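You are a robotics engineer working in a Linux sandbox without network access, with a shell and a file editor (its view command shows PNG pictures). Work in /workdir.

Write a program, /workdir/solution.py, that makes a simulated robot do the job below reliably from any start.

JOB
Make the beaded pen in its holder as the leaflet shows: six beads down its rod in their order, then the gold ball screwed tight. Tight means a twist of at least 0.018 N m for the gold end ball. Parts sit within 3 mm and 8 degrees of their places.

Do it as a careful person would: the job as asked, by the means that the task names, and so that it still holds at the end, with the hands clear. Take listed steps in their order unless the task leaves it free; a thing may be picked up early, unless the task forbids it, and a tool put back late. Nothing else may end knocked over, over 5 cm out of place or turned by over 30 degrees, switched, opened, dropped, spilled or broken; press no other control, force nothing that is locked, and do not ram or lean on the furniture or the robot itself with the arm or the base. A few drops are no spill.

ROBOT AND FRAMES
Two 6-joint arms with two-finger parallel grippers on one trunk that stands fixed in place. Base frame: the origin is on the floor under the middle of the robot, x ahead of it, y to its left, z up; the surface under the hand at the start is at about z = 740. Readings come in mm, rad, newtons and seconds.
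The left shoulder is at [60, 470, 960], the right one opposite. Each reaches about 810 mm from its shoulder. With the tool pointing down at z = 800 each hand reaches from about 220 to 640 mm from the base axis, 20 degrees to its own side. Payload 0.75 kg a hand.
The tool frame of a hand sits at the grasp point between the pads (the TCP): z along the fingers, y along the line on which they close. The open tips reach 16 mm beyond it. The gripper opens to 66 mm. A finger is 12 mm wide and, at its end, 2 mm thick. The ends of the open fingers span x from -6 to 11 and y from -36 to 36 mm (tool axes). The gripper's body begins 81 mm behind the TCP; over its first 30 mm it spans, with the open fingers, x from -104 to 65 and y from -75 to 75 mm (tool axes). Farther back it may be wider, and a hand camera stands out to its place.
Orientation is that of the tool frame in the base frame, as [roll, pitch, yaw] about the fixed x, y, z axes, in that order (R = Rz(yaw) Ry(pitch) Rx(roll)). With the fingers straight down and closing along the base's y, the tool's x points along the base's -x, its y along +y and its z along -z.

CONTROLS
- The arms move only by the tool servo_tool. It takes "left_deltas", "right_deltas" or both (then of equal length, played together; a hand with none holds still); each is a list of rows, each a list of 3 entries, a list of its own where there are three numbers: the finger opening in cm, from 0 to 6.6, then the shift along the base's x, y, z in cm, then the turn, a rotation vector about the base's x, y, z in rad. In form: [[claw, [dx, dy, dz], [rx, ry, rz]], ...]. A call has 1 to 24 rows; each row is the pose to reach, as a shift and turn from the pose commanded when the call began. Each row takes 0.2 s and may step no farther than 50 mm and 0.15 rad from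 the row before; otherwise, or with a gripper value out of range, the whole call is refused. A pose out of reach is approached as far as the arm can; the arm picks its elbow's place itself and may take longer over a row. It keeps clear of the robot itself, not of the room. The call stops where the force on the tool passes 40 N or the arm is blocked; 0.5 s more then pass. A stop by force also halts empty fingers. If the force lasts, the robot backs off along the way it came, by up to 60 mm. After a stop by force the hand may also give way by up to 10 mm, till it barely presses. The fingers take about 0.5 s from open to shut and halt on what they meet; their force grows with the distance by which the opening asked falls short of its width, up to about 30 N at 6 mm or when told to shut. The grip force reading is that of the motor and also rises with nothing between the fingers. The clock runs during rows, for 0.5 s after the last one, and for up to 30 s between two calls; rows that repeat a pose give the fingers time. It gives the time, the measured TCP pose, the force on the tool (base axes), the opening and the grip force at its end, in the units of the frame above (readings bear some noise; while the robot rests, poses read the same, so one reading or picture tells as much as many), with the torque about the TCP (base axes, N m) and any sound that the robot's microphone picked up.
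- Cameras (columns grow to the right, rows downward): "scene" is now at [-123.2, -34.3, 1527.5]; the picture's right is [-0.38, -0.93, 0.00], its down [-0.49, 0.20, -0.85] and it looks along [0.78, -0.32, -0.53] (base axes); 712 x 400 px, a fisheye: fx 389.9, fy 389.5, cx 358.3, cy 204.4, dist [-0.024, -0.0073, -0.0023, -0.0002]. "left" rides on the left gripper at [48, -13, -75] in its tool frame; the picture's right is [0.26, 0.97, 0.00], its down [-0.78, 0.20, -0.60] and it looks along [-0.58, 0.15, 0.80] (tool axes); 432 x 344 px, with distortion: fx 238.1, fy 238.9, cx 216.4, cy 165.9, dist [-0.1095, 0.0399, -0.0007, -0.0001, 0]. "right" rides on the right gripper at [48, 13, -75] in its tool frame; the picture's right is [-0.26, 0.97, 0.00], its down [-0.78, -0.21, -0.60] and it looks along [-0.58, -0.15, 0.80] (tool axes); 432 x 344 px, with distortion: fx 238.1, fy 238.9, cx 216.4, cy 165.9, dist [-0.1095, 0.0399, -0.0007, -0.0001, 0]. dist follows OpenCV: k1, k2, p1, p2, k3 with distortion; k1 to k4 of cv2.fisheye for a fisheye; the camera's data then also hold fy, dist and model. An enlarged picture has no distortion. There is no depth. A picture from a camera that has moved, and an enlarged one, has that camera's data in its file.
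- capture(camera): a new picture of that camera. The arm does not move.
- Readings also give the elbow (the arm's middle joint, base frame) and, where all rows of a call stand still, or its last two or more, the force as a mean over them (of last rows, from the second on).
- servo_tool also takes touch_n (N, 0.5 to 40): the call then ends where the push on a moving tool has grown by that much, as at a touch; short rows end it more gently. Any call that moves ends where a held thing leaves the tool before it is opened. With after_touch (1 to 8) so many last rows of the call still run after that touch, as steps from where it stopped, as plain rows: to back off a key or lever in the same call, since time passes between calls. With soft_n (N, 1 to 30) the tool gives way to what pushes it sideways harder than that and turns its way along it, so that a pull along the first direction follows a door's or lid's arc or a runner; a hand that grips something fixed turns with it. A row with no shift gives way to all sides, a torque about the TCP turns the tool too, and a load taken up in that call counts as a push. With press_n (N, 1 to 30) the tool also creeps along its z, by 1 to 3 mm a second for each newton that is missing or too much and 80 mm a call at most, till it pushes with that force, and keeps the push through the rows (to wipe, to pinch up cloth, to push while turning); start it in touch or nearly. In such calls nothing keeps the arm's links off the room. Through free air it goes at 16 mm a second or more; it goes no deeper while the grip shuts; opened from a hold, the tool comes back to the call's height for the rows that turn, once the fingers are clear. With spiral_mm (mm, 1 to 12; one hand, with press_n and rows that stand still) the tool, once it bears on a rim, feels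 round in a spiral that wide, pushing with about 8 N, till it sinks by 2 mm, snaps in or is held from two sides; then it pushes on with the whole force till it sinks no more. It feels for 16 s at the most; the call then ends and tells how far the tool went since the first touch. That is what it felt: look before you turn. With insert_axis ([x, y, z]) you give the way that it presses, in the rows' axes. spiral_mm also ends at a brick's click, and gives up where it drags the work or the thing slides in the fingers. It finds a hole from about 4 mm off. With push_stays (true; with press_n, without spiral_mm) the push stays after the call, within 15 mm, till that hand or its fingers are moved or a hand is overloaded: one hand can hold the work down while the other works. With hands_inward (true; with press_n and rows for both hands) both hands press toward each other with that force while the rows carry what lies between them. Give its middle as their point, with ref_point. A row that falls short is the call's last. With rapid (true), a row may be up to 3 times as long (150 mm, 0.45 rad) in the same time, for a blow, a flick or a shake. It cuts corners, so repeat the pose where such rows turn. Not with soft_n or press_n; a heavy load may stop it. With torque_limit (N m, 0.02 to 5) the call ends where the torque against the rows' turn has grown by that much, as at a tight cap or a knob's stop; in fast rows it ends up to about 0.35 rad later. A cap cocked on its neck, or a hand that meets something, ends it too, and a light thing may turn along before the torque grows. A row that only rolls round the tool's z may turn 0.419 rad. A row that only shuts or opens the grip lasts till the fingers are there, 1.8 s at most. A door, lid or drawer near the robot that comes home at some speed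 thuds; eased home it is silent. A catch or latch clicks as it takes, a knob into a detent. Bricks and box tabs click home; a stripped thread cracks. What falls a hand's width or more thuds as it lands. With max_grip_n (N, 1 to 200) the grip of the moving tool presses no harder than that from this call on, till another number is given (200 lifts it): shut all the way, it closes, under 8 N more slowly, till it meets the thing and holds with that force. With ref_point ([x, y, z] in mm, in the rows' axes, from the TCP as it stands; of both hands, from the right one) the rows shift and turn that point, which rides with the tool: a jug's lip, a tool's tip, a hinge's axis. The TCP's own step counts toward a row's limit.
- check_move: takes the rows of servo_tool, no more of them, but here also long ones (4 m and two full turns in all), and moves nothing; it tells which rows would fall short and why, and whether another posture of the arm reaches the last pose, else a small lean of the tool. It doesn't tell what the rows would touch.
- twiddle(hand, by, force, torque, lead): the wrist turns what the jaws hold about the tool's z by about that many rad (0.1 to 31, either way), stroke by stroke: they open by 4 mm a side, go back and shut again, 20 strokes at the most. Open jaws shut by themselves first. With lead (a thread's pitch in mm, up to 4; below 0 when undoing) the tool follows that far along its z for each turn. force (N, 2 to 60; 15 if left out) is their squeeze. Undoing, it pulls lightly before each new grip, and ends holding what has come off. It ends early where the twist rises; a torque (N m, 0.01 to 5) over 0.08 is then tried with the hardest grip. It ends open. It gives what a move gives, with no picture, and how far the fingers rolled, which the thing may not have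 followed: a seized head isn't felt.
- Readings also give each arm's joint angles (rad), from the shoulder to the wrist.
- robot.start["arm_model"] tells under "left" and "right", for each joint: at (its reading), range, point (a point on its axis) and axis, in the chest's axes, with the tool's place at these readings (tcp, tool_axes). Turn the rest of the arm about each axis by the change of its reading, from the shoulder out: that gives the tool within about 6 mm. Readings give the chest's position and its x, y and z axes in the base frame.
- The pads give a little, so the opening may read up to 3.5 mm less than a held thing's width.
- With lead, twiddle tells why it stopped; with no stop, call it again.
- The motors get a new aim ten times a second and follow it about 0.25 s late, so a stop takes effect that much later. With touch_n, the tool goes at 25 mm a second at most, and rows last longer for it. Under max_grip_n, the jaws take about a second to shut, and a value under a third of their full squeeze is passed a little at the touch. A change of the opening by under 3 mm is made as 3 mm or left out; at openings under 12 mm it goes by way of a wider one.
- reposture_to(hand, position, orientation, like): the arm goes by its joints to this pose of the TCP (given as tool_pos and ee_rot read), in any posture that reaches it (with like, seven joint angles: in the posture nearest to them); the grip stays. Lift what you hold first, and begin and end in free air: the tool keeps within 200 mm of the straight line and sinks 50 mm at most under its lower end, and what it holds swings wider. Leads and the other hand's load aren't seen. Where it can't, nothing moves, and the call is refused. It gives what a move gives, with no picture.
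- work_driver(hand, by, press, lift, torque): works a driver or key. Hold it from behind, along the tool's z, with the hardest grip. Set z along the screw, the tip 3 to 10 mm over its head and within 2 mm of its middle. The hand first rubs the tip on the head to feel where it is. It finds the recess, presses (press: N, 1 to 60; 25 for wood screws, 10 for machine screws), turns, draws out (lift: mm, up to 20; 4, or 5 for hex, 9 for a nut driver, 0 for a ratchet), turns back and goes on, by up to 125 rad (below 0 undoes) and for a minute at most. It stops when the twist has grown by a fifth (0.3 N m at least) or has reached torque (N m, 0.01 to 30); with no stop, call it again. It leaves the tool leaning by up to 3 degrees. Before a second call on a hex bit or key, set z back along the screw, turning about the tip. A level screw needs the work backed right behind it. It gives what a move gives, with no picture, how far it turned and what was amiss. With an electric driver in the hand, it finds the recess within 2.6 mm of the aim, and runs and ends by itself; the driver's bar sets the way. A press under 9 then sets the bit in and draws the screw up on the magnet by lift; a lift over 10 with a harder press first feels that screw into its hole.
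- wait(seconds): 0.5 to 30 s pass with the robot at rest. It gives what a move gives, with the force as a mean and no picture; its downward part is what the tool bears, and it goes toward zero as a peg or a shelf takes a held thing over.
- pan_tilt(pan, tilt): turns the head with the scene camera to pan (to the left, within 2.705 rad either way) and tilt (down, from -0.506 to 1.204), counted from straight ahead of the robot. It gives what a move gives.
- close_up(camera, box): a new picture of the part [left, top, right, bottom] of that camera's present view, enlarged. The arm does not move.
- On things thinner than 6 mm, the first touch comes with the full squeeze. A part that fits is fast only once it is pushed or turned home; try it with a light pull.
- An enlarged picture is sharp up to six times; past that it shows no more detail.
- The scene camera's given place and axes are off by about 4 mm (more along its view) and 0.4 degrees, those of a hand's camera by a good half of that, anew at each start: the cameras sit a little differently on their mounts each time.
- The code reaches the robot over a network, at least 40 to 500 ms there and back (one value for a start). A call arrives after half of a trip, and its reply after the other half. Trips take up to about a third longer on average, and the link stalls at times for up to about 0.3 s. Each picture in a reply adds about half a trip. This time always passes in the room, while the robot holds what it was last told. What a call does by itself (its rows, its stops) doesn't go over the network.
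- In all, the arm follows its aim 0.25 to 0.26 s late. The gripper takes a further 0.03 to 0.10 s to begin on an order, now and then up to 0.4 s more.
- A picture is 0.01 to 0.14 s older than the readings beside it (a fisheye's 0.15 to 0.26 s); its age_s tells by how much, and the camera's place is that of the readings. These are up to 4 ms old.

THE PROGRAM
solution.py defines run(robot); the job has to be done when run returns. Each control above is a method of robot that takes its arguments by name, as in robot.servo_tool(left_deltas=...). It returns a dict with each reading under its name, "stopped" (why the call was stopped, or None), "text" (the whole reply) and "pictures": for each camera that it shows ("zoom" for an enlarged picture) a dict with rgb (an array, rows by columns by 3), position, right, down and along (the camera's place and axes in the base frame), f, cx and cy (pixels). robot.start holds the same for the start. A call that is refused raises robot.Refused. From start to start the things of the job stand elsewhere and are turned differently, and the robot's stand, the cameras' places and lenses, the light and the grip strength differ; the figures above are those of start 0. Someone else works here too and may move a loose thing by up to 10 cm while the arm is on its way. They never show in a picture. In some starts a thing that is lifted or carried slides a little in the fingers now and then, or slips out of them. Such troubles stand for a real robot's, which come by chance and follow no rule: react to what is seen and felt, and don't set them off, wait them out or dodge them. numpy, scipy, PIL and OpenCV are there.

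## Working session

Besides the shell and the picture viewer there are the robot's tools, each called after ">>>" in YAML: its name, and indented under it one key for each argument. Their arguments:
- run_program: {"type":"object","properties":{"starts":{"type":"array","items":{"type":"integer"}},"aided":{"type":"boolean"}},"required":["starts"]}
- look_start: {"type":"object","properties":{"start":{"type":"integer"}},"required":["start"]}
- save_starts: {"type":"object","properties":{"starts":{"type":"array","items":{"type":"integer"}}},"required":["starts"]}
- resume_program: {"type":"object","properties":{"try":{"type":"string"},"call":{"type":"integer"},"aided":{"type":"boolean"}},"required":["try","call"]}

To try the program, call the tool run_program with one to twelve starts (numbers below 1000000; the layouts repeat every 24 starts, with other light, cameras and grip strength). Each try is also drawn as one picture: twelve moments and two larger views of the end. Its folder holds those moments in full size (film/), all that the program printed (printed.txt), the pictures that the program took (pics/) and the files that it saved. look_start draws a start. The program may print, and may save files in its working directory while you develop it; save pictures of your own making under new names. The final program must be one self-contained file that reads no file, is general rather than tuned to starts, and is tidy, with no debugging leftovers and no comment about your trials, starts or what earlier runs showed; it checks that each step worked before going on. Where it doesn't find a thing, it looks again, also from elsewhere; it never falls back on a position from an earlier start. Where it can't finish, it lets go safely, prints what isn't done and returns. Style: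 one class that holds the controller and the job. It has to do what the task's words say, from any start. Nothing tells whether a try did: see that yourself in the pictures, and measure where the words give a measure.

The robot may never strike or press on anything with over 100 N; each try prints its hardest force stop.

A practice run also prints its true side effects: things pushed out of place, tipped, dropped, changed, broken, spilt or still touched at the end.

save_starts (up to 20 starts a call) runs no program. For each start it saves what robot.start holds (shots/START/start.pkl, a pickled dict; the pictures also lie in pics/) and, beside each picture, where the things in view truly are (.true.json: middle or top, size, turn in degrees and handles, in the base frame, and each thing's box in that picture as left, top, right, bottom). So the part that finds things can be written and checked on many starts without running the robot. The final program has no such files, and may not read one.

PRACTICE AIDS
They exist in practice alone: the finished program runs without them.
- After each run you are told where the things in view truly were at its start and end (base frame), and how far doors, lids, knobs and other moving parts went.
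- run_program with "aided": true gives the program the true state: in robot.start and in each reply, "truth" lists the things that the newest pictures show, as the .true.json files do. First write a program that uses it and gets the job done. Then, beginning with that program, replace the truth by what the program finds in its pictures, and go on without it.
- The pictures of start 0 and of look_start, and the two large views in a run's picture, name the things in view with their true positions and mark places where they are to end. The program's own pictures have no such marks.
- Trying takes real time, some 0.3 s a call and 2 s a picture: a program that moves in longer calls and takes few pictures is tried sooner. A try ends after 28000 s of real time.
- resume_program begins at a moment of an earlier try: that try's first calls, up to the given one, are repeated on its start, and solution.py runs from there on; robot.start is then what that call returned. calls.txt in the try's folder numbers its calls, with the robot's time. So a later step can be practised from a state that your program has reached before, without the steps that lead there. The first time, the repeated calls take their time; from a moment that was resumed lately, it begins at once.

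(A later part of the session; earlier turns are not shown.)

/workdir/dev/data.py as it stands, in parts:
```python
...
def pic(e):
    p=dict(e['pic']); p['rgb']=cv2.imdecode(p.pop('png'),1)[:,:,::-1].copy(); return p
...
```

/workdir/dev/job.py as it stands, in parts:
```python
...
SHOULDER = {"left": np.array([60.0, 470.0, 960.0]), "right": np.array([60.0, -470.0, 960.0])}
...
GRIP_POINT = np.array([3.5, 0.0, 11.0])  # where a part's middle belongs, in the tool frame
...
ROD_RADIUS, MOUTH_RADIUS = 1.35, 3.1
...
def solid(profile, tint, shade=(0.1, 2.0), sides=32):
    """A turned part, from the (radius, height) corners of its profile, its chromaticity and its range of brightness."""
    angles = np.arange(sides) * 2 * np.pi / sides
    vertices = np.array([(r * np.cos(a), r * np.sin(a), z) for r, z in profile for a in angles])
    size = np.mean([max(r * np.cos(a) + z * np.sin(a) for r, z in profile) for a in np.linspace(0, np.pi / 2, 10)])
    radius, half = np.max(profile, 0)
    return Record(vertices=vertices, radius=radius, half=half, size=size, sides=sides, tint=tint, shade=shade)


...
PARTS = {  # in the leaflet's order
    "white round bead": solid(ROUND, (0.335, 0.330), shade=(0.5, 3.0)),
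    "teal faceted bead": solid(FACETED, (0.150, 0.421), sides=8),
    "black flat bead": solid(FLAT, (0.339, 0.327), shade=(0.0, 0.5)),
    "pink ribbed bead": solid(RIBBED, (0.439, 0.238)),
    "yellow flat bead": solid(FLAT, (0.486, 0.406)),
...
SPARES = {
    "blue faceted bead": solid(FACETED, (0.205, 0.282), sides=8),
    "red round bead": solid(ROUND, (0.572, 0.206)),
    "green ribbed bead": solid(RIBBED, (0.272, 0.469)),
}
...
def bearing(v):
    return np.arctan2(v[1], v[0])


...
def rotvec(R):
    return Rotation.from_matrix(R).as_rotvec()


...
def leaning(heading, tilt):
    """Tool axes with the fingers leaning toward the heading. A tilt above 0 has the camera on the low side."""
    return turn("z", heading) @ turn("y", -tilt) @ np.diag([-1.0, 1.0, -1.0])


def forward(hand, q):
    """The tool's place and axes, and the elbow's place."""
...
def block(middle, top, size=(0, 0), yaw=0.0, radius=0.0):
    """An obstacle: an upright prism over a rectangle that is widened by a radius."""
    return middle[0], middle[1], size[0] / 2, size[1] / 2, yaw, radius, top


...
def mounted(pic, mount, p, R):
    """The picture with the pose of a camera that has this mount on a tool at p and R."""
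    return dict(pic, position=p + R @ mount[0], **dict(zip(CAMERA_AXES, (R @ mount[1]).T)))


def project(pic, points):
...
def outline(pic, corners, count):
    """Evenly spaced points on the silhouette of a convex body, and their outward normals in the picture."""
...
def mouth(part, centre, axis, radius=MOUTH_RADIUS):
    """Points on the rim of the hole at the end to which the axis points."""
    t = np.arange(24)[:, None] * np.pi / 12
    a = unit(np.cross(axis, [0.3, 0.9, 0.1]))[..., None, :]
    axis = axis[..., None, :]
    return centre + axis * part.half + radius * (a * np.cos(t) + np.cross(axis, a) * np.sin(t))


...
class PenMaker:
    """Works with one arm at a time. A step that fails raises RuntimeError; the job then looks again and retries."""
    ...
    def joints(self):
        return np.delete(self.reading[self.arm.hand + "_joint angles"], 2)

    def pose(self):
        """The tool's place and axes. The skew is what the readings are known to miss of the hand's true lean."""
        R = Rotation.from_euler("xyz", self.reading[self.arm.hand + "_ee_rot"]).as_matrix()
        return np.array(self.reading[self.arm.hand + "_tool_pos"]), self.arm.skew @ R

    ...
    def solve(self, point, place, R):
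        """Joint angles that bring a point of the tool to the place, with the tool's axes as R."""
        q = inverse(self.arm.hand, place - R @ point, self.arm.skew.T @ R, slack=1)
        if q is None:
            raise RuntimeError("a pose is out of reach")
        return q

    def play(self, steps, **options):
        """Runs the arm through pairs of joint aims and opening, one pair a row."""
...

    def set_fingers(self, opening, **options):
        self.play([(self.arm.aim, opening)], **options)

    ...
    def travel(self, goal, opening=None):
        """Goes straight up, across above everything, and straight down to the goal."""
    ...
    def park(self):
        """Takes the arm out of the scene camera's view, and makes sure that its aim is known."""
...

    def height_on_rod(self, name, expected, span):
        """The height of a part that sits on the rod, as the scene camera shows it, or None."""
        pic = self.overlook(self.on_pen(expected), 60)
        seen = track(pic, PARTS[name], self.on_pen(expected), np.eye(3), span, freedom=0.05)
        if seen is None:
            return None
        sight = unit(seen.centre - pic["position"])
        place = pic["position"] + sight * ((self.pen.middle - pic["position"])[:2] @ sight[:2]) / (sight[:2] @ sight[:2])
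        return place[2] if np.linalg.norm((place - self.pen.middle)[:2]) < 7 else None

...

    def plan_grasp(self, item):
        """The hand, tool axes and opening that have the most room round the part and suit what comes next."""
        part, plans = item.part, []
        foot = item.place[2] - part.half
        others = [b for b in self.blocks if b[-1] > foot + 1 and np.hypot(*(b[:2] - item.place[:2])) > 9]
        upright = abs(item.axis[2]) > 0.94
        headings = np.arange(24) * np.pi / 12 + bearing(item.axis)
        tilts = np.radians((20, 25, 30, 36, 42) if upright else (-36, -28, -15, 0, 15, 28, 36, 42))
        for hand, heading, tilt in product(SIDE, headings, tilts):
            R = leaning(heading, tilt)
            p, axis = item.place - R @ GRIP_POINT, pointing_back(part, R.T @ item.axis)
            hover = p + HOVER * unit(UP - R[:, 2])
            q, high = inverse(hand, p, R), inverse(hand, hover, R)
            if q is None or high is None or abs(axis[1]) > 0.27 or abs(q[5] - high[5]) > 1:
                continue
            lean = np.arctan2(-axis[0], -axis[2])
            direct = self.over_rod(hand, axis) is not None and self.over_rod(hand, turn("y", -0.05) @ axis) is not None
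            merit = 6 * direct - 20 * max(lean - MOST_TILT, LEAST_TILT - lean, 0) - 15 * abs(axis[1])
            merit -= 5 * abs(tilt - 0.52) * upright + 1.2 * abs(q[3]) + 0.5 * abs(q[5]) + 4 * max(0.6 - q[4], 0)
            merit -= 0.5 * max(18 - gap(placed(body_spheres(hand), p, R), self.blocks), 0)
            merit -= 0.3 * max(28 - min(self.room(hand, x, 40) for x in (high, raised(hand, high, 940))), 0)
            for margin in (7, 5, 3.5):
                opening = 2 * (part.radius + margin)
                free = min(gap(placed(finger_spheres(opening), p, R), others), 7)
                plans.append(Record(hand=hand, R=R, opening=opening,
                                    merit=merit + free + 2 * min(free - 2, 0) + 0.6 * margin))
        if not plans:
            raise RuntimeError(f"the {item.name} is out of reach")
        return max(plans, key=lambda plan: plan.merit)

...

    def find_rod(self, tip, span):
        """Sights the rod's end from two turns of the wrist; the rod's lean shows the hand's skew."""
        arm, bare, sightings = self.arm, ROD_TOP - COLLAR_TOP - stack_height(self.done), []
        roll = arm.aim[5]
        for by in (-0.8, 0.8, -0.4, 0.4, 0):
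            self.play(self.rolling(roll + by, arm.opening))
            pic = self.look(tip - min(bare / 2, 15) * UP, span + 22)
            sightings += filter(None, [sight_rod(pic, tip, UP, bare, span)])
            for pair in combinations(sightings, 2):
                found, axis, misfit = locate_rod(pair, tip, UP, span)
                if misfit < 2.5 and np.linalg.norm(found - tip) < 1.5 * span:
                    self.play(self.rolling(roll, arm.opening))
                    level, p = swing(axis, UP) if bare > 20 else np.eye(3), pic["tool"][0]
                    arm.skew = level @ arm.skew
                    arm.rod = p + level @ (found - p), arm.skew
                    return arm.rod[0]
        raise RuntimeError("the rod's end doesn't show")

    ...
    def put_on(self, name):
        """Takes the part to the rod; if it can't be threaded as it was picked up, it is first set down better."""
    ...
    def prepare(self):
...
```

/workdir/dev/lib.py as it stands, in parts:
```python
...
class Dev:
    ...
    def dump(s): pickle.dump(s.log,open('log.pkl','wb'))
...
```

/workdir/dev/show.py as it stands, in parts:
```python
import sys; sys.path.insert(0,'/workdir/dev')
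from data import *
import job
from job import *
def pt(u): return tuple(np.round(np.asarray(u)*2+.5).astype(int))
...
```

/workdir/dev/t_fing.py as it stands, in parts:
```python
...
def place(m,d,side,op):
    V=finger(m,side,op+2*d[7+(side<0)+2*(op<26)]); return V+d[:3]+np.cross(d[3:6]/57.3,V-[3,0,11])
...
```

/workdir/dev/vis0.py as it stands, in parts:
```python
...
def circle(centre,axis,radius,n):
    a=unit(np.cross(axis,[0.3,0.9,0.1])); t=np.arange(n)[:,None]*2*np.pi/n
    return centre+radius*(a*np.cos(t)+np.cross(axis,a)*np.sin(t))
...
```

```bash
cd /workdir; sed -i 's/^from job import \*$/from job import *\nCAMERA_KEYS=("position",)+CAMERA_AXES/' dev/show.py
cat > dev/wrap.py <<'E'
"""logging wrapper (development only)"""
import sys,os,time,traceback,pickle; sys.path.insert(0,'/workdir/dev')
import numpy as np,cv2
import job
from job import *
np.set_printoptions(precision=1,suppress=True,linewidth=200)
S=Record(calls=0,t=0,truth={},depth=0,n=0,m=None,f=None,pic=0,save=True)
def log(*a):
    if S.f is None: S.f=open('log.txt','w'); os.makedirs('dbg',exist_ok=True)
    print(f"{S.calls:4d} {S.t:6.1f} "+' '*S.depth+' '.join(str(x) for x in a),file=S.f,flush=True)
class Proxy:
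    def __init__(s,r): s.r=r; s.start=r.start; s.Refused=r.Refused; s.note(r.start)
    def note(s,rep):
        S.t=rep.get('t',S.t)
        for t in rep.get('truth') or []: S.truth[t['name']]=dict(t,call=S.calls)
        if rep.get('stopped'): log('STOPPED',rep['stopped'])
        for k in rep:
            if 'reach' in k: log('REACH',k,rep[k])
    def __getattr__(s,k):
        def call(**a):
            rep=getattr(s.r,k)(**a); S.calls+=1; s.note(rep); return rep
        return call
def pt(u): return tuple(np.round(np.asarray(u)*2+.5).astype(int))
def big(p): return cv2.resize((255*np.clip(p['rgb']/np.percentile(p['rgb'],99.5),0,1)**.85).astype(np.uint8),None,fx=2,fy=2,interpolation=cv2.INTER_CUBIC)
def save(im,p,c,r,kind):
    s=int(2*r*p['f']/((c-p['position'])@p['along'])); im=cv2.getRectSubPix(im,(2*s,2*s),tuple(float(x) for x in project(p,c)*2))
    im=cv2.resize(im,(360,360),interpolation=cv2.INTER_AREA); S.n+=1
    name=f'{S.n:03d}_{S.calls}_{kind}'; cv2.imwrite(f'dbg/{name}.jpg',im[:,:,::-1]); return f'#{S.n}'
def keep(kind,pic,*a):
    p={k:v for k,v in pic.items() if k not in('tone','rgb','clear')}; p['png']=cv2.imencode('.png',pic['rgb'][:,:,::-1])[1]; p['clear']=cv2.imencode('.png',np.uint8(pic['clear']))[1]
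    pickle.dump((kind,p,a),open(f'dbg/{S.n:03d}.pkl','wb'))
def pname(part): return next(n for n,p in {**PARTS,**SPARES}.items() if p is part)
def tool(pic,c): return (c-pic['tool'][0])@pic['tool'][1] if 'tool' in pic else c
def fitted(kind,fn):
    def w(pic,part,centre,*a,**k):
        t0=time.process_time(); f=fn(pic,part,centre,*a,**k); im=big(pic); dt=time.process_time()-t0
        cv2.drawMarker(im,pt(project(pic,centre)),(255,0,0),0,14,1)
        if f:
            for u in project(pic,outline(pic,f.centre+part.vertices@f.R.T,40)[0]): cv2.circle(im,pt(u),2,(0,255,0),-1)
            ax=f.R[:,2]*np.sign(f.R[:,2]@(pic['position']-f.centre))
            for u in project(pic,mouth(part,f.centre,ax))[::2]: cv2.circle(im,pt(u),2,(0,255,0),-1)
        tag=save(im,pic,f.centre if f else centre,20 if f else 45,kind+'_'+pname(part)[:4]); keep(kind,pic,pname(part),centre,a,k)
        log(kind,tag,pname(part)[:4],f"d={f.centre-centre} tool={tool(pic,f.centre)} axis={np.degrees(np.arcsin(f.axis[:2]))*np.sign(f.axis[2])}{'+-'[int(f.axis[2]<0)]} sc={f.score:.2f} hole={f.hole:.2f} {dt:.1f}s" if f else 'NONE')
        return f
    return w
job.track=fitted('track',job.track); job.recognise=fitted('recog',job.recognise)
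_sr=job.sight_rod
def sr(pic,tip,axis,bare,span):
    s=_sr(pic,tip,axis,bare,span); im=big(pic); cv2.drawMarker(im,pt(project(pic,tip)),(255,0,0),0,14,1); c=tip
    if s:
        dist=np.linalg.norm(tip-s.origin); c=s.origin+s.sight*dist; d=np.cross(s.normal,s.sight)
        cv2.circle(im,pt(project(pic,c)),int(2*ROD_RADIUS*pic['f']/dist)+4,(0,255,0),1)
        for t in np.arange(4,s.length+1,4): cv2.circle(im,pt(project(pic,c+d*t)),2,(0,255,0),-1)
    tag=save(im,pic,c,20 if s else span+15,'rod'); keep('rod',pic,tip,axis,bare,span)
    log('rod',tag,f"merit={s.merit:.2f} d={c-tip+ROD_RADIUS*axis}" if s else 'NONE'); return s
job.sight_rod=sr
_lr=job.locate_rod
def lr(ss,tip,axis,doubt):
    r=_lr(ss,tip,axis,doubt)
    if len(ss)>1: log('locate',f"{r[0]} d={r[0]-tip} axis={np.degrees(r[1][:2])} misfit={r[2]:.1f}")
    return r
job.locate_rod=lr
_fc=job.finger_correction
def fc(*a):
    r=_fc(*a); log('fingers',r[0],np.degrees(rotvec(r[1])),f'{r[2]:.2f}'); return r
job.finger_correction=fc
def truth(name):
    t=S.truth.get(name); return f"{name[:4]}@{t['call']}:{t['centre']} t{t['tilt']} y{t['yaw']:.0f}" if t else ''
def short(x):
    if isinstance(x,Record): return pname(x)[:4] if hasattr(x,'vertices') else getattr(x,'name','.')
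    if isinstance(x,np.ndarray) and x.ndim==2: return 'R'
    return str(x) if not isinstance(x,float) else f'{x:.2f}'
def traced(name,after=None,quiet=False):
    fn=getattr(job.PenMaker,name)
    def w(self,*a,**k):
        if not quiet: log('>',name,self.arm.hand[0],*[short(x) for x in a if not callable(x)]); S.depth+=1
        try: r=fn(self,*a,**k)
        except Exception as e:
            if not quiet: log('RAISE',repr(e))
            raise
        finally: S.depth-=not quiet
        if after: log('=',name,after(self,r,*a))
        return r
    setattr(job.PenMaker,name,w)
def held(m):
    h=m.arm.held; return f"c={h.centre} lean={np.degrees(np.arctan2(-h.axis[0],-h.axis[2])):.1f} side={np.degrees(h.axis[1]):.1f} op={m.reading[m.arm.hand+'_opening']} "+truth(pname(h.part))
def force(m): return f"F={np.array(m.reading[m.arm.hand+'_ft_force'])}"
for n in 'put_on pick set_down thread tighten learn_rod search clear_hand close_in calibrate'.split(): traced(n)
traced('align',lambda m,r,*a:f"tip={r[0]} clear={r[1]:.1f} {truth('pink pen blank')} {truth(pname(m.arm.held.part))}")
traced('find_rod',lambda m,r,*a:f"{r} skew={np.degrees(rotvec(m.arm.skew))}")
traced('move',lambda m,r,g,*a:f"err={forward(m.arm.hand,m.joints())[0]-forward(m.arm.hand,g)[0]} dq={np.round((m.joints()-g)*1e3).astype(int)} way={m.arm.way.astype(int)} sag={np.round(m.arm.sag*1e3).astype(int)} drag={np.round(m.arm.drag*1e3).astype(int)} {force(m)}",True)
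traced('lower',lambda m,r,*a:f"went={r}")
traced('nudge',lambda m,r,p,s:f"by={s}",True)
traced('inspect',lambda m,r,*a:held(m),True)
traced('set_fingers',lambda m,r,o:f"{o} -> {m.reading[m.arm.hand+'_opening']} M={-np.array(m.reading[m.arm.hand+'_moment'])@m.pose()[1][:,2]:.3f}",True)
traced('plan_grasp',lambda m,r,i:f"{r.hand} heading={np.degrees(bearing(-r.R[:,0])):.0f} radial={np.degrees(bearing(i.place-SHOULDER[r.hand])):.0f} tilt={np.degrees(np.arcsin(-r.R[2,0])):.0f} op={r.opening} merit={r.merit:.1f}",True)
traced('survey',lambda m,r:f"pen={m.pen.middle[:2]} boards={len(m.boards)} "+' '.join(f"{n[:4]}{i.place.round().astype(int)}{i.merit:.2f}" for n,i in m.items.items()),True)
traced('height_on_rod',lambda m,r,n,e,s:f"{n[:4]} {r} expected {e} {truth(n)}",True)
def go(robot,fn=None):
    m=S.m=job.PenMaker(Proxy(robot)); t0=time.process_time()
    try: (fn or job.PenMaker.make)(m)
    except Exception:
        log(traceback.format_exc()); print(traceback.format_exc()[-600:])
    print(f"calls {S.calls} t {S.t:.0f} cpu {time.process_time()-t0:.0f}")
E
cat > solution.py <<'E'
import sys; sys.path.insert(0,'/workdir/dev')
import wrap
def part(m):
    m.prepare()
    for name in list(wrap.PARTS)[:2]:
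        m.put_on(name); m.done.append(name)
def run(robot):
    wrap.go(robot,part)
E
```

```text
(no output)
```

>>> run_program:
  starts: [2]
  aided: true

```text
start 2: the program ran to its end; ended at 115 s after 97 calls; force stops 0; side effects: pen bead white is still touched; picture: runs/021_start2/film.png
truly, at the start (base frame, mm): white round bead middle [574.0, 86.0, 748.0], turned -33.0 degrees; teal faceted bead middle [415.0, 234.0, 747.0], turned 158.0 degrees; black flat bead middle [533.0, -154.0, 763.0], turned -64.0 degrees; pink ribbed bead middle [651.0, 104.0, 751.0], turned 24.0 degrees; yellow flat bead middle [470.0, -155.0, 763.0], turned -64.0 degrees; gold end ball middle [412.0, 198.0, 748.0], turned -9.0 degrees; pink pen blank middle [525.0, 10.0, 829.0], turned -90.0 degrees; bead board middle [520.0, -191.0, 752.0], turned -64.0 degrees; red round bead middle [519.0, -252.0, 766.0], turned -64.0 degrees; green ribbed bead middle [557.0, -203.0, 769.0], turned -64.0 degrees; bead board middle [525.0, 195.0, 752.0], turned -90.0 degrees; blue faceted bead middle [553.0, 222.0, 765.0], turned -90.0 degrees
truly, at the end (base frame, mm): white round bead middle [524.0, 9.0, 930.0], turned -23.0 degrees; teal faceted bead middle [415.0, 234.0, 747.0], turned 158.0 degrees; pink ribbed bead middle [651.0, 104.0, 751.0], turned 24.0 degrees; gold end ball middle [412.0, 198.0, 748.0], turned -9.0 degrees; pink pen blank middle [525.0, 10.0, 829.0], turned -90.0 degrees; bead board middle [525.0, 195.0, 752.0], turned -90.0 degrees; blue faceted bead middle [553.0, 222.0, 765.0], turned -90.0 degrees; bead board middle [520.0, -191.0, 752.0], turned -64.0 degrees; leaflet middle [851.0, 132.0, 873.0], turned -109.0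 degrees; brown supply box middle [610.0, -490.0, 767.0], turned -94.0 degrees
, miss * unit(across(self.pose()[1][:, 2], UP)))
                 ~~~~~~~~~~^^^^^^^^^^^^^^^^^^^^^^^^^^^^^^^^^^^^^^^^^^^^^^^^^^^^
  File "/workdir/dev/wrap.py", line 77, in w
    try: r=fn(self,*a,**k)
           ~~^^^^^^^^^^^^^
  File "/workdir/dev/job.py", line 1071, in align
    self.reach(held.entry, tip + offset + clear * UP, self.threading_axes())
                                                      ~~~~~~~~~~~~~~~~~~~^^
  File "/workdir/dev/job.py", line 1048, in threading_axes
    raise RuntimeError("the part has turned in the fingers")
RuntimeError: the part has turned in the fingers

calls 97 t 115 cpu 21
```

```bash
cd /workdir; cut -c1-190 runs/021_start2/log.txt | head -150
```

```text
   1    1.6 > calibrate l
   2    2.7  = move err=[-1.8  0.7  4.6] dq=[-2 -9 -3  2  4 -7] way=[-1 -1 -1  1 -1 -1] sag=[-1 17 10  1  4 -4] drag=[3 9 5 2 5 5] F=[ 1.2 -1.2 -1.3]
   3    3.7  = set_fingers 36 -> 36.0 M=-0.013
   5    5.0  = set_fingers 16 -> 16.0 M=0.055
   6    5.0  fingers [ 3.4  1.4 -1.9] [-0.   0.2  0. ] 0.97
   7    7.0 > calibrate r
   8    8.1  = move err=[-1.9  1.   3.2] dq=[ 4 -8  0 -2  2  2] way=[-1 -1 -1  1 -1 -1] sag=[ 2 17 11 -1  3  1] drag=[6 9 6 4 4 9] F=[ 0.3 -0.1 -3.2]
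   9    9.1  = set_fingers 36 -> 36.0 M=-0.049
  11   10.3  = set_fingers 16 -> 16.0 M=-0.012
  12   10.3  fingers [ 0.8 -0.7  0.7] [-0.   0.1  0.2] 0.99
  18   12.1 = survey pen=[522.  10.] boards=2 whit[575  87 748]0.82 gree[ 555 -203  768]0.80 blac[ 531 -155  763]0.75 red [ 517 -253  766]0.74 purp[477  60 748]0.73 blue[553 223 766]0.72 pin
  18   12.1 > learn_rod l
  20   24.1  = move err=[-1.2 -1.7 -3.7] dq=[  4   1  10  -2 -12   3] way=[-1  1  1  1 -1 -1] sag=[ 3 17 17 -1 -8  0] drag=[3 8 2 2 5 5] F=[ 2.4 -2.4  1.8]
  20   24.1  > find_rod l [522.  10. 913.] 32
  22   25.4   rod #1 merit=2.80 d=[ 1.4 -4.   5.1]
  24   28.0   rod #2 merit=2.85 d=[ 2.4 -4.4  3.7]
  24   28.0   locate [523.6   5.9 917.8] d=[ 1.6 -4.1  4.8] axis=[0.9 4.4] misfit=0.1
  25   30.1  = find_rod [524.2   9.  917.6] skew=[ 4.4 -0.9  0. ]
  26   31.4  = move err=[ 2.4  1.6 -6.1] dq=[ -4  18 -18  -3  16   6] way=[-1 -1  1  1 -1 -1] sag=[-1 26 -1 -4  8  5] drag=[ 3 17  2  2  5  5] F=[ 7.3 -7.1  0. ]
  27   32.4  = move err=[-0.4 -0.3  0.3] dq=[ 0 -1  1  2  0 -4] way=[ 1 -1  1  1 -1 -1] sag=[-1 25  0 -1  7  1] drag=[ 3 17  2  2  5  5] F=[ 7.2 -6.9  0.7]
  27   32.4  > find_rod l [524.2   9.  917.6] 8
  29   33.7   rod #3 merit=2.89 d=[0.9 0.6 1.3]
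  31   35.9   rod #4 merit=2.73 d=[0.7 0.9 1.8]
  31   35.9   locate [525.    9.9 919.3] d=[0.8 0.9 1.6] axis=[-0.2  0.2] misfit=0.1
  32   37.5  = find_rod [524.9  10.  919.2] skew=[ 4.6 -0.8 -0. ]
  34   41.4 = move err=[-2.7 -0.1  6.3] dq=[ -2 -13  -3   7   4 -10] way=[ 1 -1  1 -1  1  1] sag=[-1 12 -3  2  9 -4] drag=[ 3 17  2  6  3 10] F=[4.4 0.4 2.2]
  34   41.4 > learn_rod r
  36   45.5  = move err=[-0.6 -0.9 -7.8] dq=[  0  -4  31  -3 -21  -2] way=[-1  1  1  1 -1 -1] sag=[  2  15  38  -4 -18  -1] drag=[ 6 11  2  4  4  9] F=[3.2 5.1 1.4]
  36   45.5  > find_rod r [522.  10. 913.] 32
  38   46.8   rod #5 merit=2.41 d=[1.1 2.4 3.9]
  40   49.5   rod #6 merit=2.78 d=[0.2 5.5 2.5]
  40   49.5   locate [524.9  16.4 912.1] d=[ 2.9  6.4 -0.9] axis=[-4.1  3.6] misfit=0.4
  41   51.8  = find_rod [521.7  19.3 912.7] skew=[3.6 4.1 0. ]
  42   53.0  = move err=[-1.1  2.   3.3] dq=[  3   4 -17   2  11   5] way=[ 1  1 -1 -1 -1  1] sag=[ 4 19 21 -3 -7  2] drag=[ 5 11  2  5  4  6] F=[-7.8 -9.3 -1.6]
  43   54.2  = move err=[ 2.4 -1.9 -2.4] dq=[-5  6 -4  2  2 -6] way=[-1 -1  1 -1 -1 -1] sag=[ 1 22 19 -1 -6 -1] drag=[ 2 14  5  5  4  3] F=[ 3.4  4.6 -0.5]
  44   55.3  = move err=[ 2.1 -3.3 -2.4] dq=[-5  6 -6 -1 11 -4] way=[ 1 -1  1 -1 -1  1] sag=[-1 28 13 -2  5 -3] drag=[ 5 14  5  5  4  5] F=[ 4.   4.1 -1. ]
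  44   55.3  > find_rod r [521.7  19.3 912.7] 8
  46   56.5   rod #7 merit=2.35 d=[-0.3  0.8  1.9]
  48   58.7   rod #8 merit=2.86 d=[0.1 0.2 1.4]
  48   58.7   locate [521.   19.4 915.3] d=[-0.7  0.   2.6] axis=[-1.3 -1.2] misfit=0.2
  49   60.5  = find_rod [520.1  18.6 915.3] skew=[ 2.5  5.4 -0.1]
  49   60.5 > put_on r white round bead
  51   64.8  = move err=[-1.1  1.8  2.6] dq=[ 0 -6  0 10 -1 -2] way=[-1  1  1  1  1 -1] sag=[-1 25 13  4  5 -4] drag=[ 5 17  5  1  5  4] F=[2.2 1.5 1.8]
  53   64.8  = survey pen=[522.  10.] boards=2 whit[575  87 748]0.80 gree[ 555 -203  768]0.79 red [ 517 -252  766]0.76 purp[477  60 748]0.74 blue[553 223 766]0.72 blac[ 531 -155  763]0.71 pi
  53   64.8  > pick r white round bead
  53   64.8   = plan_grasp left heading=-60 radial=-37 tilt=30 op=32.91454466805902 merit=16.3
  55   74.8   = move err=[ -3.6   0.5 -10.4] dq=[ 1 15  4  5 -1 -4] way=[-1  1  1  1 -1 -1] sag=[ 0 27  1  7  9 -8] drag=[ 3 17  2  6  3 10] F=[ 0.5 -0.6  1.3]
  56   74.8   recog #9 whit d=[ 4.7 -0.2  6.8] tool=[ 4.3  6.7 51. ] axis=[-0.5  4.1]+ sc=0.78 hole=0.83 0.3s
  56   74.8   > close_in l whit . [ 3.7  0.  11.3] R
  57   76.5    = move err=[-2.1  3.7 -4.6] dq=[  0  -3  19 -15  -9  17] way=[ 1  1 -1 -1  1  1] sag=[ 1 24 11 -4  3  2] drag=[ 3 17 12  1  6  3] F=[-5.5  3.   1.9]
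  58   77.6    = move err=[ 0.2  0.1 -0.1] dq=[ 0  2 -4 -5  4  5] way=[ 1  1 -1  1  1 -1] sag=[ 1 25  6 -7  6  5] drag=[ 3 17 12  4  6  6] F=[-5.7  4.1  0.5]
  59   77.6    track #10 whit d=[-1.2  0.2 -0.1] tool=[12.8 -1.2 25.6] axis=[-0.8  4.6]+ sc=0.64 hole=0.77 0.1s
  60   79.2    = move err=[-1.2  1.1 -1. ] dq=[  0  -5  15   5 -10  -6] way=[ 1  1  1  1 -1 -1] sag=[ 1 20 14 -2  1 -1] drag=[ 3 17  4  4  1  6] F=[-0.7  1.9  6.1]
  61   80.2    = move err=[-0.1  0.8 -1.1] dq=[ 0  2 -1 -4  3 -1] way=[ 1  1 -1 -1  1  1] sag=[ 1 22 13 -4  4 -2] drag=[ 3 17  4  2  1  6] F=[-7.3  4.8  3.2]
  62   81.5    = move err=[ 1.3 -0.8  0.5] dq=[ 0  2 -3  5 -4  8] way=[ 1 -1  1  1 -1  1] sag=[ 1 23 12  1 -1 -2] drag=[ 3 18  5  1  1  6] F=[ 7.2 -5.3 -2.7]
  63   81.5    track #11 whit d=[0.1 2.1 0. ] tool=[6.6 0.5 9.5] axis=[-1.1  4.8]+ sc=0.82 hole=0.87 0.1s
  64   82.8    = move err=[-1.  -1.3  0.3] dq=[ 3 -1  2 -1 -2  4] way=[-1 -1  1  1  1 -1] sag=[ 2 22 13  1 -1  1] drag=[ 4 18  5  1  2  8] F=[ 7.5 -4.7 -3.3]
  65   83.9    = move err=[0.1 0.  0.7] dq=[ 0 -1  0 -1  1 -4] way=[-1 -1 -1  1  1 -1] sag=[ 2 22 13  1  0 -3] drag=[ 4 18  5  1  2  8] F=[ 2.1 -1.7 -3. ]
  66   84.9    = move err=[ 2.  -1.1  4.3] dq=[ 0 -3 -7 -2  3  4] way=[-1 -1 -1  1 -1  1] sag=[ 2 22 13  1  2 -1] drag=[ 4 18  5  1  4  6] F=[-1.   1.6 -1.4]
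  67   84.9    track #12 whit d=[ 0.2 -0.6  0.2] tool=[ 6.8 -2.5 13.6] axis=[-0.8  4.6]+ sc=0.88 hole=0.87 0.1s
  68   86.5    = move err=[ 1.4  0.5 -1.1] dq=[-3  4 -4  7 -3 -6] way=[-1  1  1  1 -1 -1] sag=[ 2 24 11  1 -1 -5] drag=[ 4 16  7  1  4  3] F=[ 0.1 -0.1  2.7]
  69   87.7    = move err=[-0.3  0.7 -0.5] dq=[-1  2 -6 -4 10  6] way=[ 1 -1  1 -1  1  1] sag=[ 2 25  6 -4  7  1] drag=[ 4 17  7  1  1  3] F=[ 5.9 -3.2 -2.9]
  70   88.8    = move err=[-0.4  0.4 -1.1] dq=[ 0 -1  5  1 -6  6] way=[ 1 -1  1  1 -1 -1] sag=[ 2 24 11 -3  1  4] drag=[ 4 17  7  1  1  6] F=[ 7.2 -6.  -2.5]
  71   88.8    track #13 whit d=[-0.   0.6  0.1] tool=[ 3.6 -0.1 10.4] axis=[-1.3  4.7]+ sc=0.83 hole=0.97 0.1s
  72   90.5   = set_fingers 0 -> 17.3 M=0.027
  73   91.9   = move err=[-0.1 -0.1  0.6] dq=[ 0 -2  1  1  0 -4] way=[ 1 -1  1 -1  1  1] sag=[ 2 23 12 -3  1  2] drag=[ 4 17  7  2  1  8] F=[ 5.7 -2.7 -3.4]
  74   93.2   = move err=[ 1.6 -0.5  1.9] dq=[ 0  1 -8 -5  2  5] way=[ 1 -1 -1 -1  1  1] sag=[ 2 24  9 -7  3  7] drag=[ 4 17  3  2  1  8] F=[ 1.8 -1.2 -3.3]
  75   93.2   track #14 whit d=[-0.1  0.4 -0. ] tool=[ 3.8  0.1 10.8] axis=[-0.9  4.4]+ sc=0.94 hole=0.88 0.1s
  75   93.2   = inspect c=[ 3.8  0.1 10.8] lean=25.9 side=1.5 op=17.3 whit@75:[576.0, 87.0, 789.0] t0 y-33
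  75   93.2  > thread l
  77   96.7   = move err=[ 0.3  1.2 -7.8] dq=[ -4   3  18   8 -14  -7] way=[-1  1  1 -1 -1  1] sag=[  0  25  26   1 -11   0] drag=[ 3 15  2  2  1  8] F=[ 1.9 -2.4  1. ]
  77   96.7   > find_rod l [524.9  10.  919.2] 12
  79   98.0    rod #15 merit=2.91 d=[-1.2  0.3  0.6]
  81  100.2    rod #16 merit=2.76 d=[-1.4 -1.1  0.4]
  81  100.2    locate [524.6   8.7 918. ] d=[-0.4 -1.2 -1.2] axis=[-0.1  0.1] misfit=0.2
  82  102.0   = find_rod [524.5   8.8 918. ] skew=[ 4.7 -0.6 -0. ]
  82  102.0   > align l [524.5   8.8 918. ] [ 0. -0.  0.]
  83  103.2    = move err=[1.8 0.5 5.8] dq=[ -2   3 -24  -3  19  -1] way=[ 1 -1  1 -1 -1 -1] sag=[-1 27  2 -2  8  0] drag=[ 4 17  2  2  1  8] F=[ 7.5 -6.7 -0.6]
  84  104.3    = move err=[ 0.8 -1.2  1.9] dq=[  1   3 -10  -3   2  -1] way=[ 1 -1  1  1 -1 -1] sag=[ 0 29 -9 -3 10  0] drag=[ 4 17  2  3  1  8] F=[ 7.5 -7.   0.6]
  85  104.3    track #17 whit d=[-0.1  0.1  0. ] tool=[ 3.8  0.1 10.7] axis=[-0.4 -0.1]+ sc=0.91 hole=0.77 0.1s
  85  104.3    = inspect c=[ 3.8  0.1 10.7] lean=26.0 side=1.3 op=17.3 whit@85:[526.0, 9.0, 929.0] t0 y-16
  85  104.3    rod #18 merit=2.97 d=[-0.5  0.5  0.7]
  86  105.9    = move err=[-1.3  1.5 -3.4] dq=[  0  -7  23  -1 -12   0] way=[ 1 -1  1 -1  1 -1] sag=[ 0 29 -9 -4  3  0] drag=[ 4 17  2  3  6  8] F=[ 3.4 -3.2 -1.1]
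  86  105.9    = nudge by=[-0.9  1.3 -1. ]
  87  105.9    track #19 whit d=[-0.  0.  0.] tool=[ 3.9  0.1 10.7] axis=[-0.3 -0.6]+ sc=0.86 hole=0.85 0.1s
  87  105.9    = inspect c=[ 3.9  0.1 10.7] lean=25.8 side=1.1 op=17.3 whit@87:[524.0, 11.0, 926.0] t1 y-16
  87  105.9    rod #20 merit=2.61 d=[-0.9  0.7  0.2]
  88  107.5    = move err=[ 0.2 -0.8  3.8] dq=[ 0 -2 -7  2  3 -4] way=[ 1 -1  1 -1 -1 -1] sag=[ 0 29 -9 -4  6  0] drag=[ 4 17  2  3  6  8] F=[ 1.5 -1.5 -1.9]
  88  107.5    = nudge by=[ 1.1 -1.2  1.7]
  89  107.5    track #21 whit d=[0. 0. 0.] tool=[ 3.9  0.1 10.7] axis=[-0.6  0. ]+ sc=0.90 hole=0.86 0.1s
  89  107.5    = inspect c=[ 3.9  0.1 10.7] lean=26.0 side=1.3 op=17.3 whit@89:[525.0, 9.0, 930.0] t0 y-16
  89  107.5    rod #22 merit=2.95 d=[-0.4  0.2  1. ]
  90  109.2    = move err=[-0.5 -0.6 -0.5] dq=[ 0  0  2  5 -2 -3] way=[ 1 -1  1 -1  1 -1] sag=[ 0 29 -9  1  4  0] drag=[ 4 17  2  3  6  8] F=[ 6.9 -6.4  0. ]
  90  109.2    = nudge by=[-0.4  1.1 -2.4]
  91  109.2    track #23 whit d=[-0.  0.  0.] tool=[ 3.9  0.1 10.7] axis=[-0.3 -0.1]+ sc=0.90 hole=0.82 0.1s
  91  109.2    = inspect c=[ 3.9  0.1 10.7] lean=26.0 side=1.4 op=17.3 whit@91:[524.0, 9.0, 929.0] t0 y-16
  91  109.2    rod #24 merit=2.88 d=[-0.5  0.5  0.7]
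  92  110.8    = move err=[1.1 0.9 2.5] dq=[ 0 -2 -4 -8  3  1] way=[ 1 -1  1 -1 -1 -1] sag=[ 0 29 -9 -7  7  0] drag=[ 4 17  2  3  6  8] F=[-1.7  2.4 -2.4]
  92  110.8    = nudge by=[ 1.   0.6 -1.2]
  93  110.8    track #25 whit d=[ 0. -0. -0.] tool=[ 3.9  0.1 10.7] axis=[-1.1 -0.7]+ sc=0.91 hole=0.87 0.1s
  93  110.8    = inspect c=[ 3.9  0.1 10.7] lean=26.0 side=1.2 op=17.3 whit@93:[526.0, 11.0, 931.0] t1 y-16
  93  110.8    rod #26 merit=2.98 d=[-0.8  0.3  0.5]
  94  112.6    = move err=[-1.5 -2.5  0.4] dq=[ 3 -2  3  5 -7  3] way=[-1  1  1  1 -1  1] sag=[ 2 29 -9 -4  0  2] drag=[ 5 17  2  1  6  6] F=[-0.6  1.5  0.7]
  95  113.7    = move err=[-1.3  3.6 -6.5] dq=[-4  4  6  5 13  0] way=[-1  1 -1 -1  1 -1] sag=[-2 33 -5 -2  8  2] drag=[ 5 17  6  4  1  7] F=[-1.9  0.3  0.2]
  96  115.1    = move err=[-2.  -0.8  2.7] dq=[  3 -10  10   0  -5  -7] way=[ 1 -1 -1 -1 -1 -1] sag=[-1 28  5 -2  2  2] drag=[ 4 13  6  4  1  7] F=[ 2.4 -1.3 -1.4]
  97  115.1    track #27 whit d=[ 0.1 -0.1  0.1] tool=[ 3.7  0.1 10.6] axis=[-3.5  3.4]+ sc=0.88 hole=0.70 0.1s
  97  115.1    = inspect c=[ 3.7  0.1 10.6] lean=21.4 side=1.3 op=16.7 whit@97:[524.0, 9.0, 930.0] t5 y-23
  97  115.1    rod #28 merit=2.98 d=[-0.2  0.1  1.1]
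  97  115.1    RAISE RuntimeError('the part has turned in the fingers')
  97  115.1   RAISE RuntimeError('the part has turned in the fingers')
  97  115.1  RAISE RuntimeError('the part has turned in the fingers')
  97  115.1 Traceback (most recent call last):
  File "/workdir/dev/wrap.py", line 101, in go
    try: (fn or job.PenMaker.make)(m)
         ~~~~~~~~~~~~~~~~~~~~~~~~~^^^
  File "solution.py", line 6, in part
    m.put_on(name); m.done.append(name)
    ~~~~~~~~^^^^^^
  File "/workdir/dev/wrap.py", line 77, in w
    try: r=fn(self,*a,**k)
           ~~^^^^^^^^^^^^^
  File "/workdir/dev/job.py", line 1100, in put_on
    self.thread()
    ~~~~~~~~~~~^^
  File "/workdir/dev/wrap.py", line 77, in w
    try: r=fn(self,*a,**k)
           ~~^^^^^^^^^^^^^
  File "/workdir/dev/job.py", line 1082, in thread
    tip, clear = self.align(tip, miss * unit(across(self.pose()[1][:, 2], UP)))
                 ~~~~~~~~~~^^^^^^^^^^^^^^^^^^^^^^^^^^^^^^^^^^^^^^^^^^^^^^^^^^^^
  File "/workdir/dev/wrap.py", line 77, in w
    try: r=fn(self,*a,**k)
           ~~^^^^^^^^^^^^^
  File "/workdir/dev/job.py", line 1071, in align
    self.reach(held.entry, tip + offset + clear * UP, self.threading_axes())
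                                                      ~~~~~~~~~~~~~~~~~~~^^
  File "/workdir/dev/job.py", line 1048, in threading_axes
    raise RuntimeError("the part has turned in the fingers")
RuntimeError: the part has turned in the fingers
```

```bash
cd /workdir; cat > solution.py <<'E'
import sys; sys.path.insert(0,'/workdir/dev')
import wrap,pickle
from job import *
def part(m):
    m.arm=m.arms['left']; m.park(); m.blocks=[block((0,0),740,radius=2000)]
    L=[]
    def rec(tag):
        r=m.reading; L.append(dict(tag=tag,t=r['t'],aim=m.arm.aim.copy(),q=m.joints(),p=r['left_tool_pos'],rot=r['left_ee_rot'],F=r['left_ft_force'],M=r['left_moment']))
    def step(tag,dq,n,rows=1):
        for _ in range(n):
            m.play([(m.arm.aim+np.array(dq)/1e3,30)]*rows); rec(tag)
    R=leaning(-0.78,0.46)
    m.travel(m.solve(GRIP_POINT,np.array([525,10,1000.])*[1,1,0]+[0,0,960],R)); rec('arrive')
    step('hold',[0]*6,4)
    step('q5+',[0,0,0,0,3,0],6); step('q5-',[0,0,0,0,-3,0],8)
    step('q4+',[0,0,0,3,0,0],6); step('q4-',[0,0,0,-3,0,0],8)
    step('q3+',[0,-4,8,0,-4,0],6); step('hold',[0]*6,3); step('q3-',[0,4,-8,0,4,0],8); step('hold',[0]*6,3)
    step('q2+',[0,5,0,0,0,0],8); step('q2-',[0,-5,0,0,0,0],10)
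    step('q1+',[3,0,0,0,0,0],5); step('q1-',[-3,0,0,0,0,0],6)
    pickle.dump(L,open('L.pkl','wb'))
def run(robot):
    wrap.go(robot,part)
E
```

```text
(no output)
```

>>> run_program:
  starts: [2]
  aided: true

```text
start 2: the program ran to its end; ended at 75 s after 84 calls; force stops 0; side effects: none; picture: runs/022_start2/film.png
truly, at the start (base frame, mm): white round bead middle [574.0, 86.0, 748.0], turned -33.0 degrees; teal faceted bead middle [415.0, 234.0, 747.0], turned 158.0 degrees; black flat bead middle [533.0, -154.0, 763.0], turned -64.0 degrees; pink ribbed bead middle [651.0, 104.0, 751.0], turned 24.0 degrees; yellow flat bead middle [470.0, -155.0, 763.0], turned -64.0 degrees; gold end ball middle [412.0, 198.0, 748.0], turned -9.0 degrees; pink pen blank middle [525.0, 10.0, 829.0], turned -90.0 degrees; bead board middle [520.0, -191.0, 752.0], turned -64.0 degrees; red round bead middle [519.0, -252.0, 766.0], turned -64.0 degrees; green ribbed bead middle [557.0, -203.0, 769.0], turned -64.0 degrees; bead board middle [525.0, 195.0, 752.0], turned -90.0 degrees; blue faceted bead middle [553.0, 222.0, 765.0], turned -90.0 degrees
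truly, at the end (base frame, mm): white round bead middle [574.0, 86.0, 748.0], turned -33.0 degrees; teal faceted bead middle [415.0, 234.0, 747.0], turned 158.0 degrees; black flat bead middle [533.0, -154.0, 763.0], turned -64.0 degrees; pink ribbed bead middle [651.0, 104.0, 751.0], turned 24.0 degrees; yellow flat bead middle [470.0, -155.0, 763.0], turned -64.0 degrees; gold end ball middle [412.0, 198.0, 748.0], turned -9.0 degrees; pink pen blank middle [525.0, 10.0, 829.0], turned -90.0 degrees; bead board middle [525.0, 195.0, 752.0], turned -90.0 degrees; blue faceted bead middle [553.0, 222.0, 765.0], turned -90.0 degrees; green ribbed bead middle [557.0, -203.0, 769.0], turned -64.0 degrees; bead board middle [520.0, -191.0, 752.0], turned -64.0 degrees; red round bead middle [519.0, -252.0, 766.0], turned -64.0 degrees; leaflet middle [851.0, 132.0, 873.0], turned -109.0 degrees
calls 84 t 75 cpu 0
```

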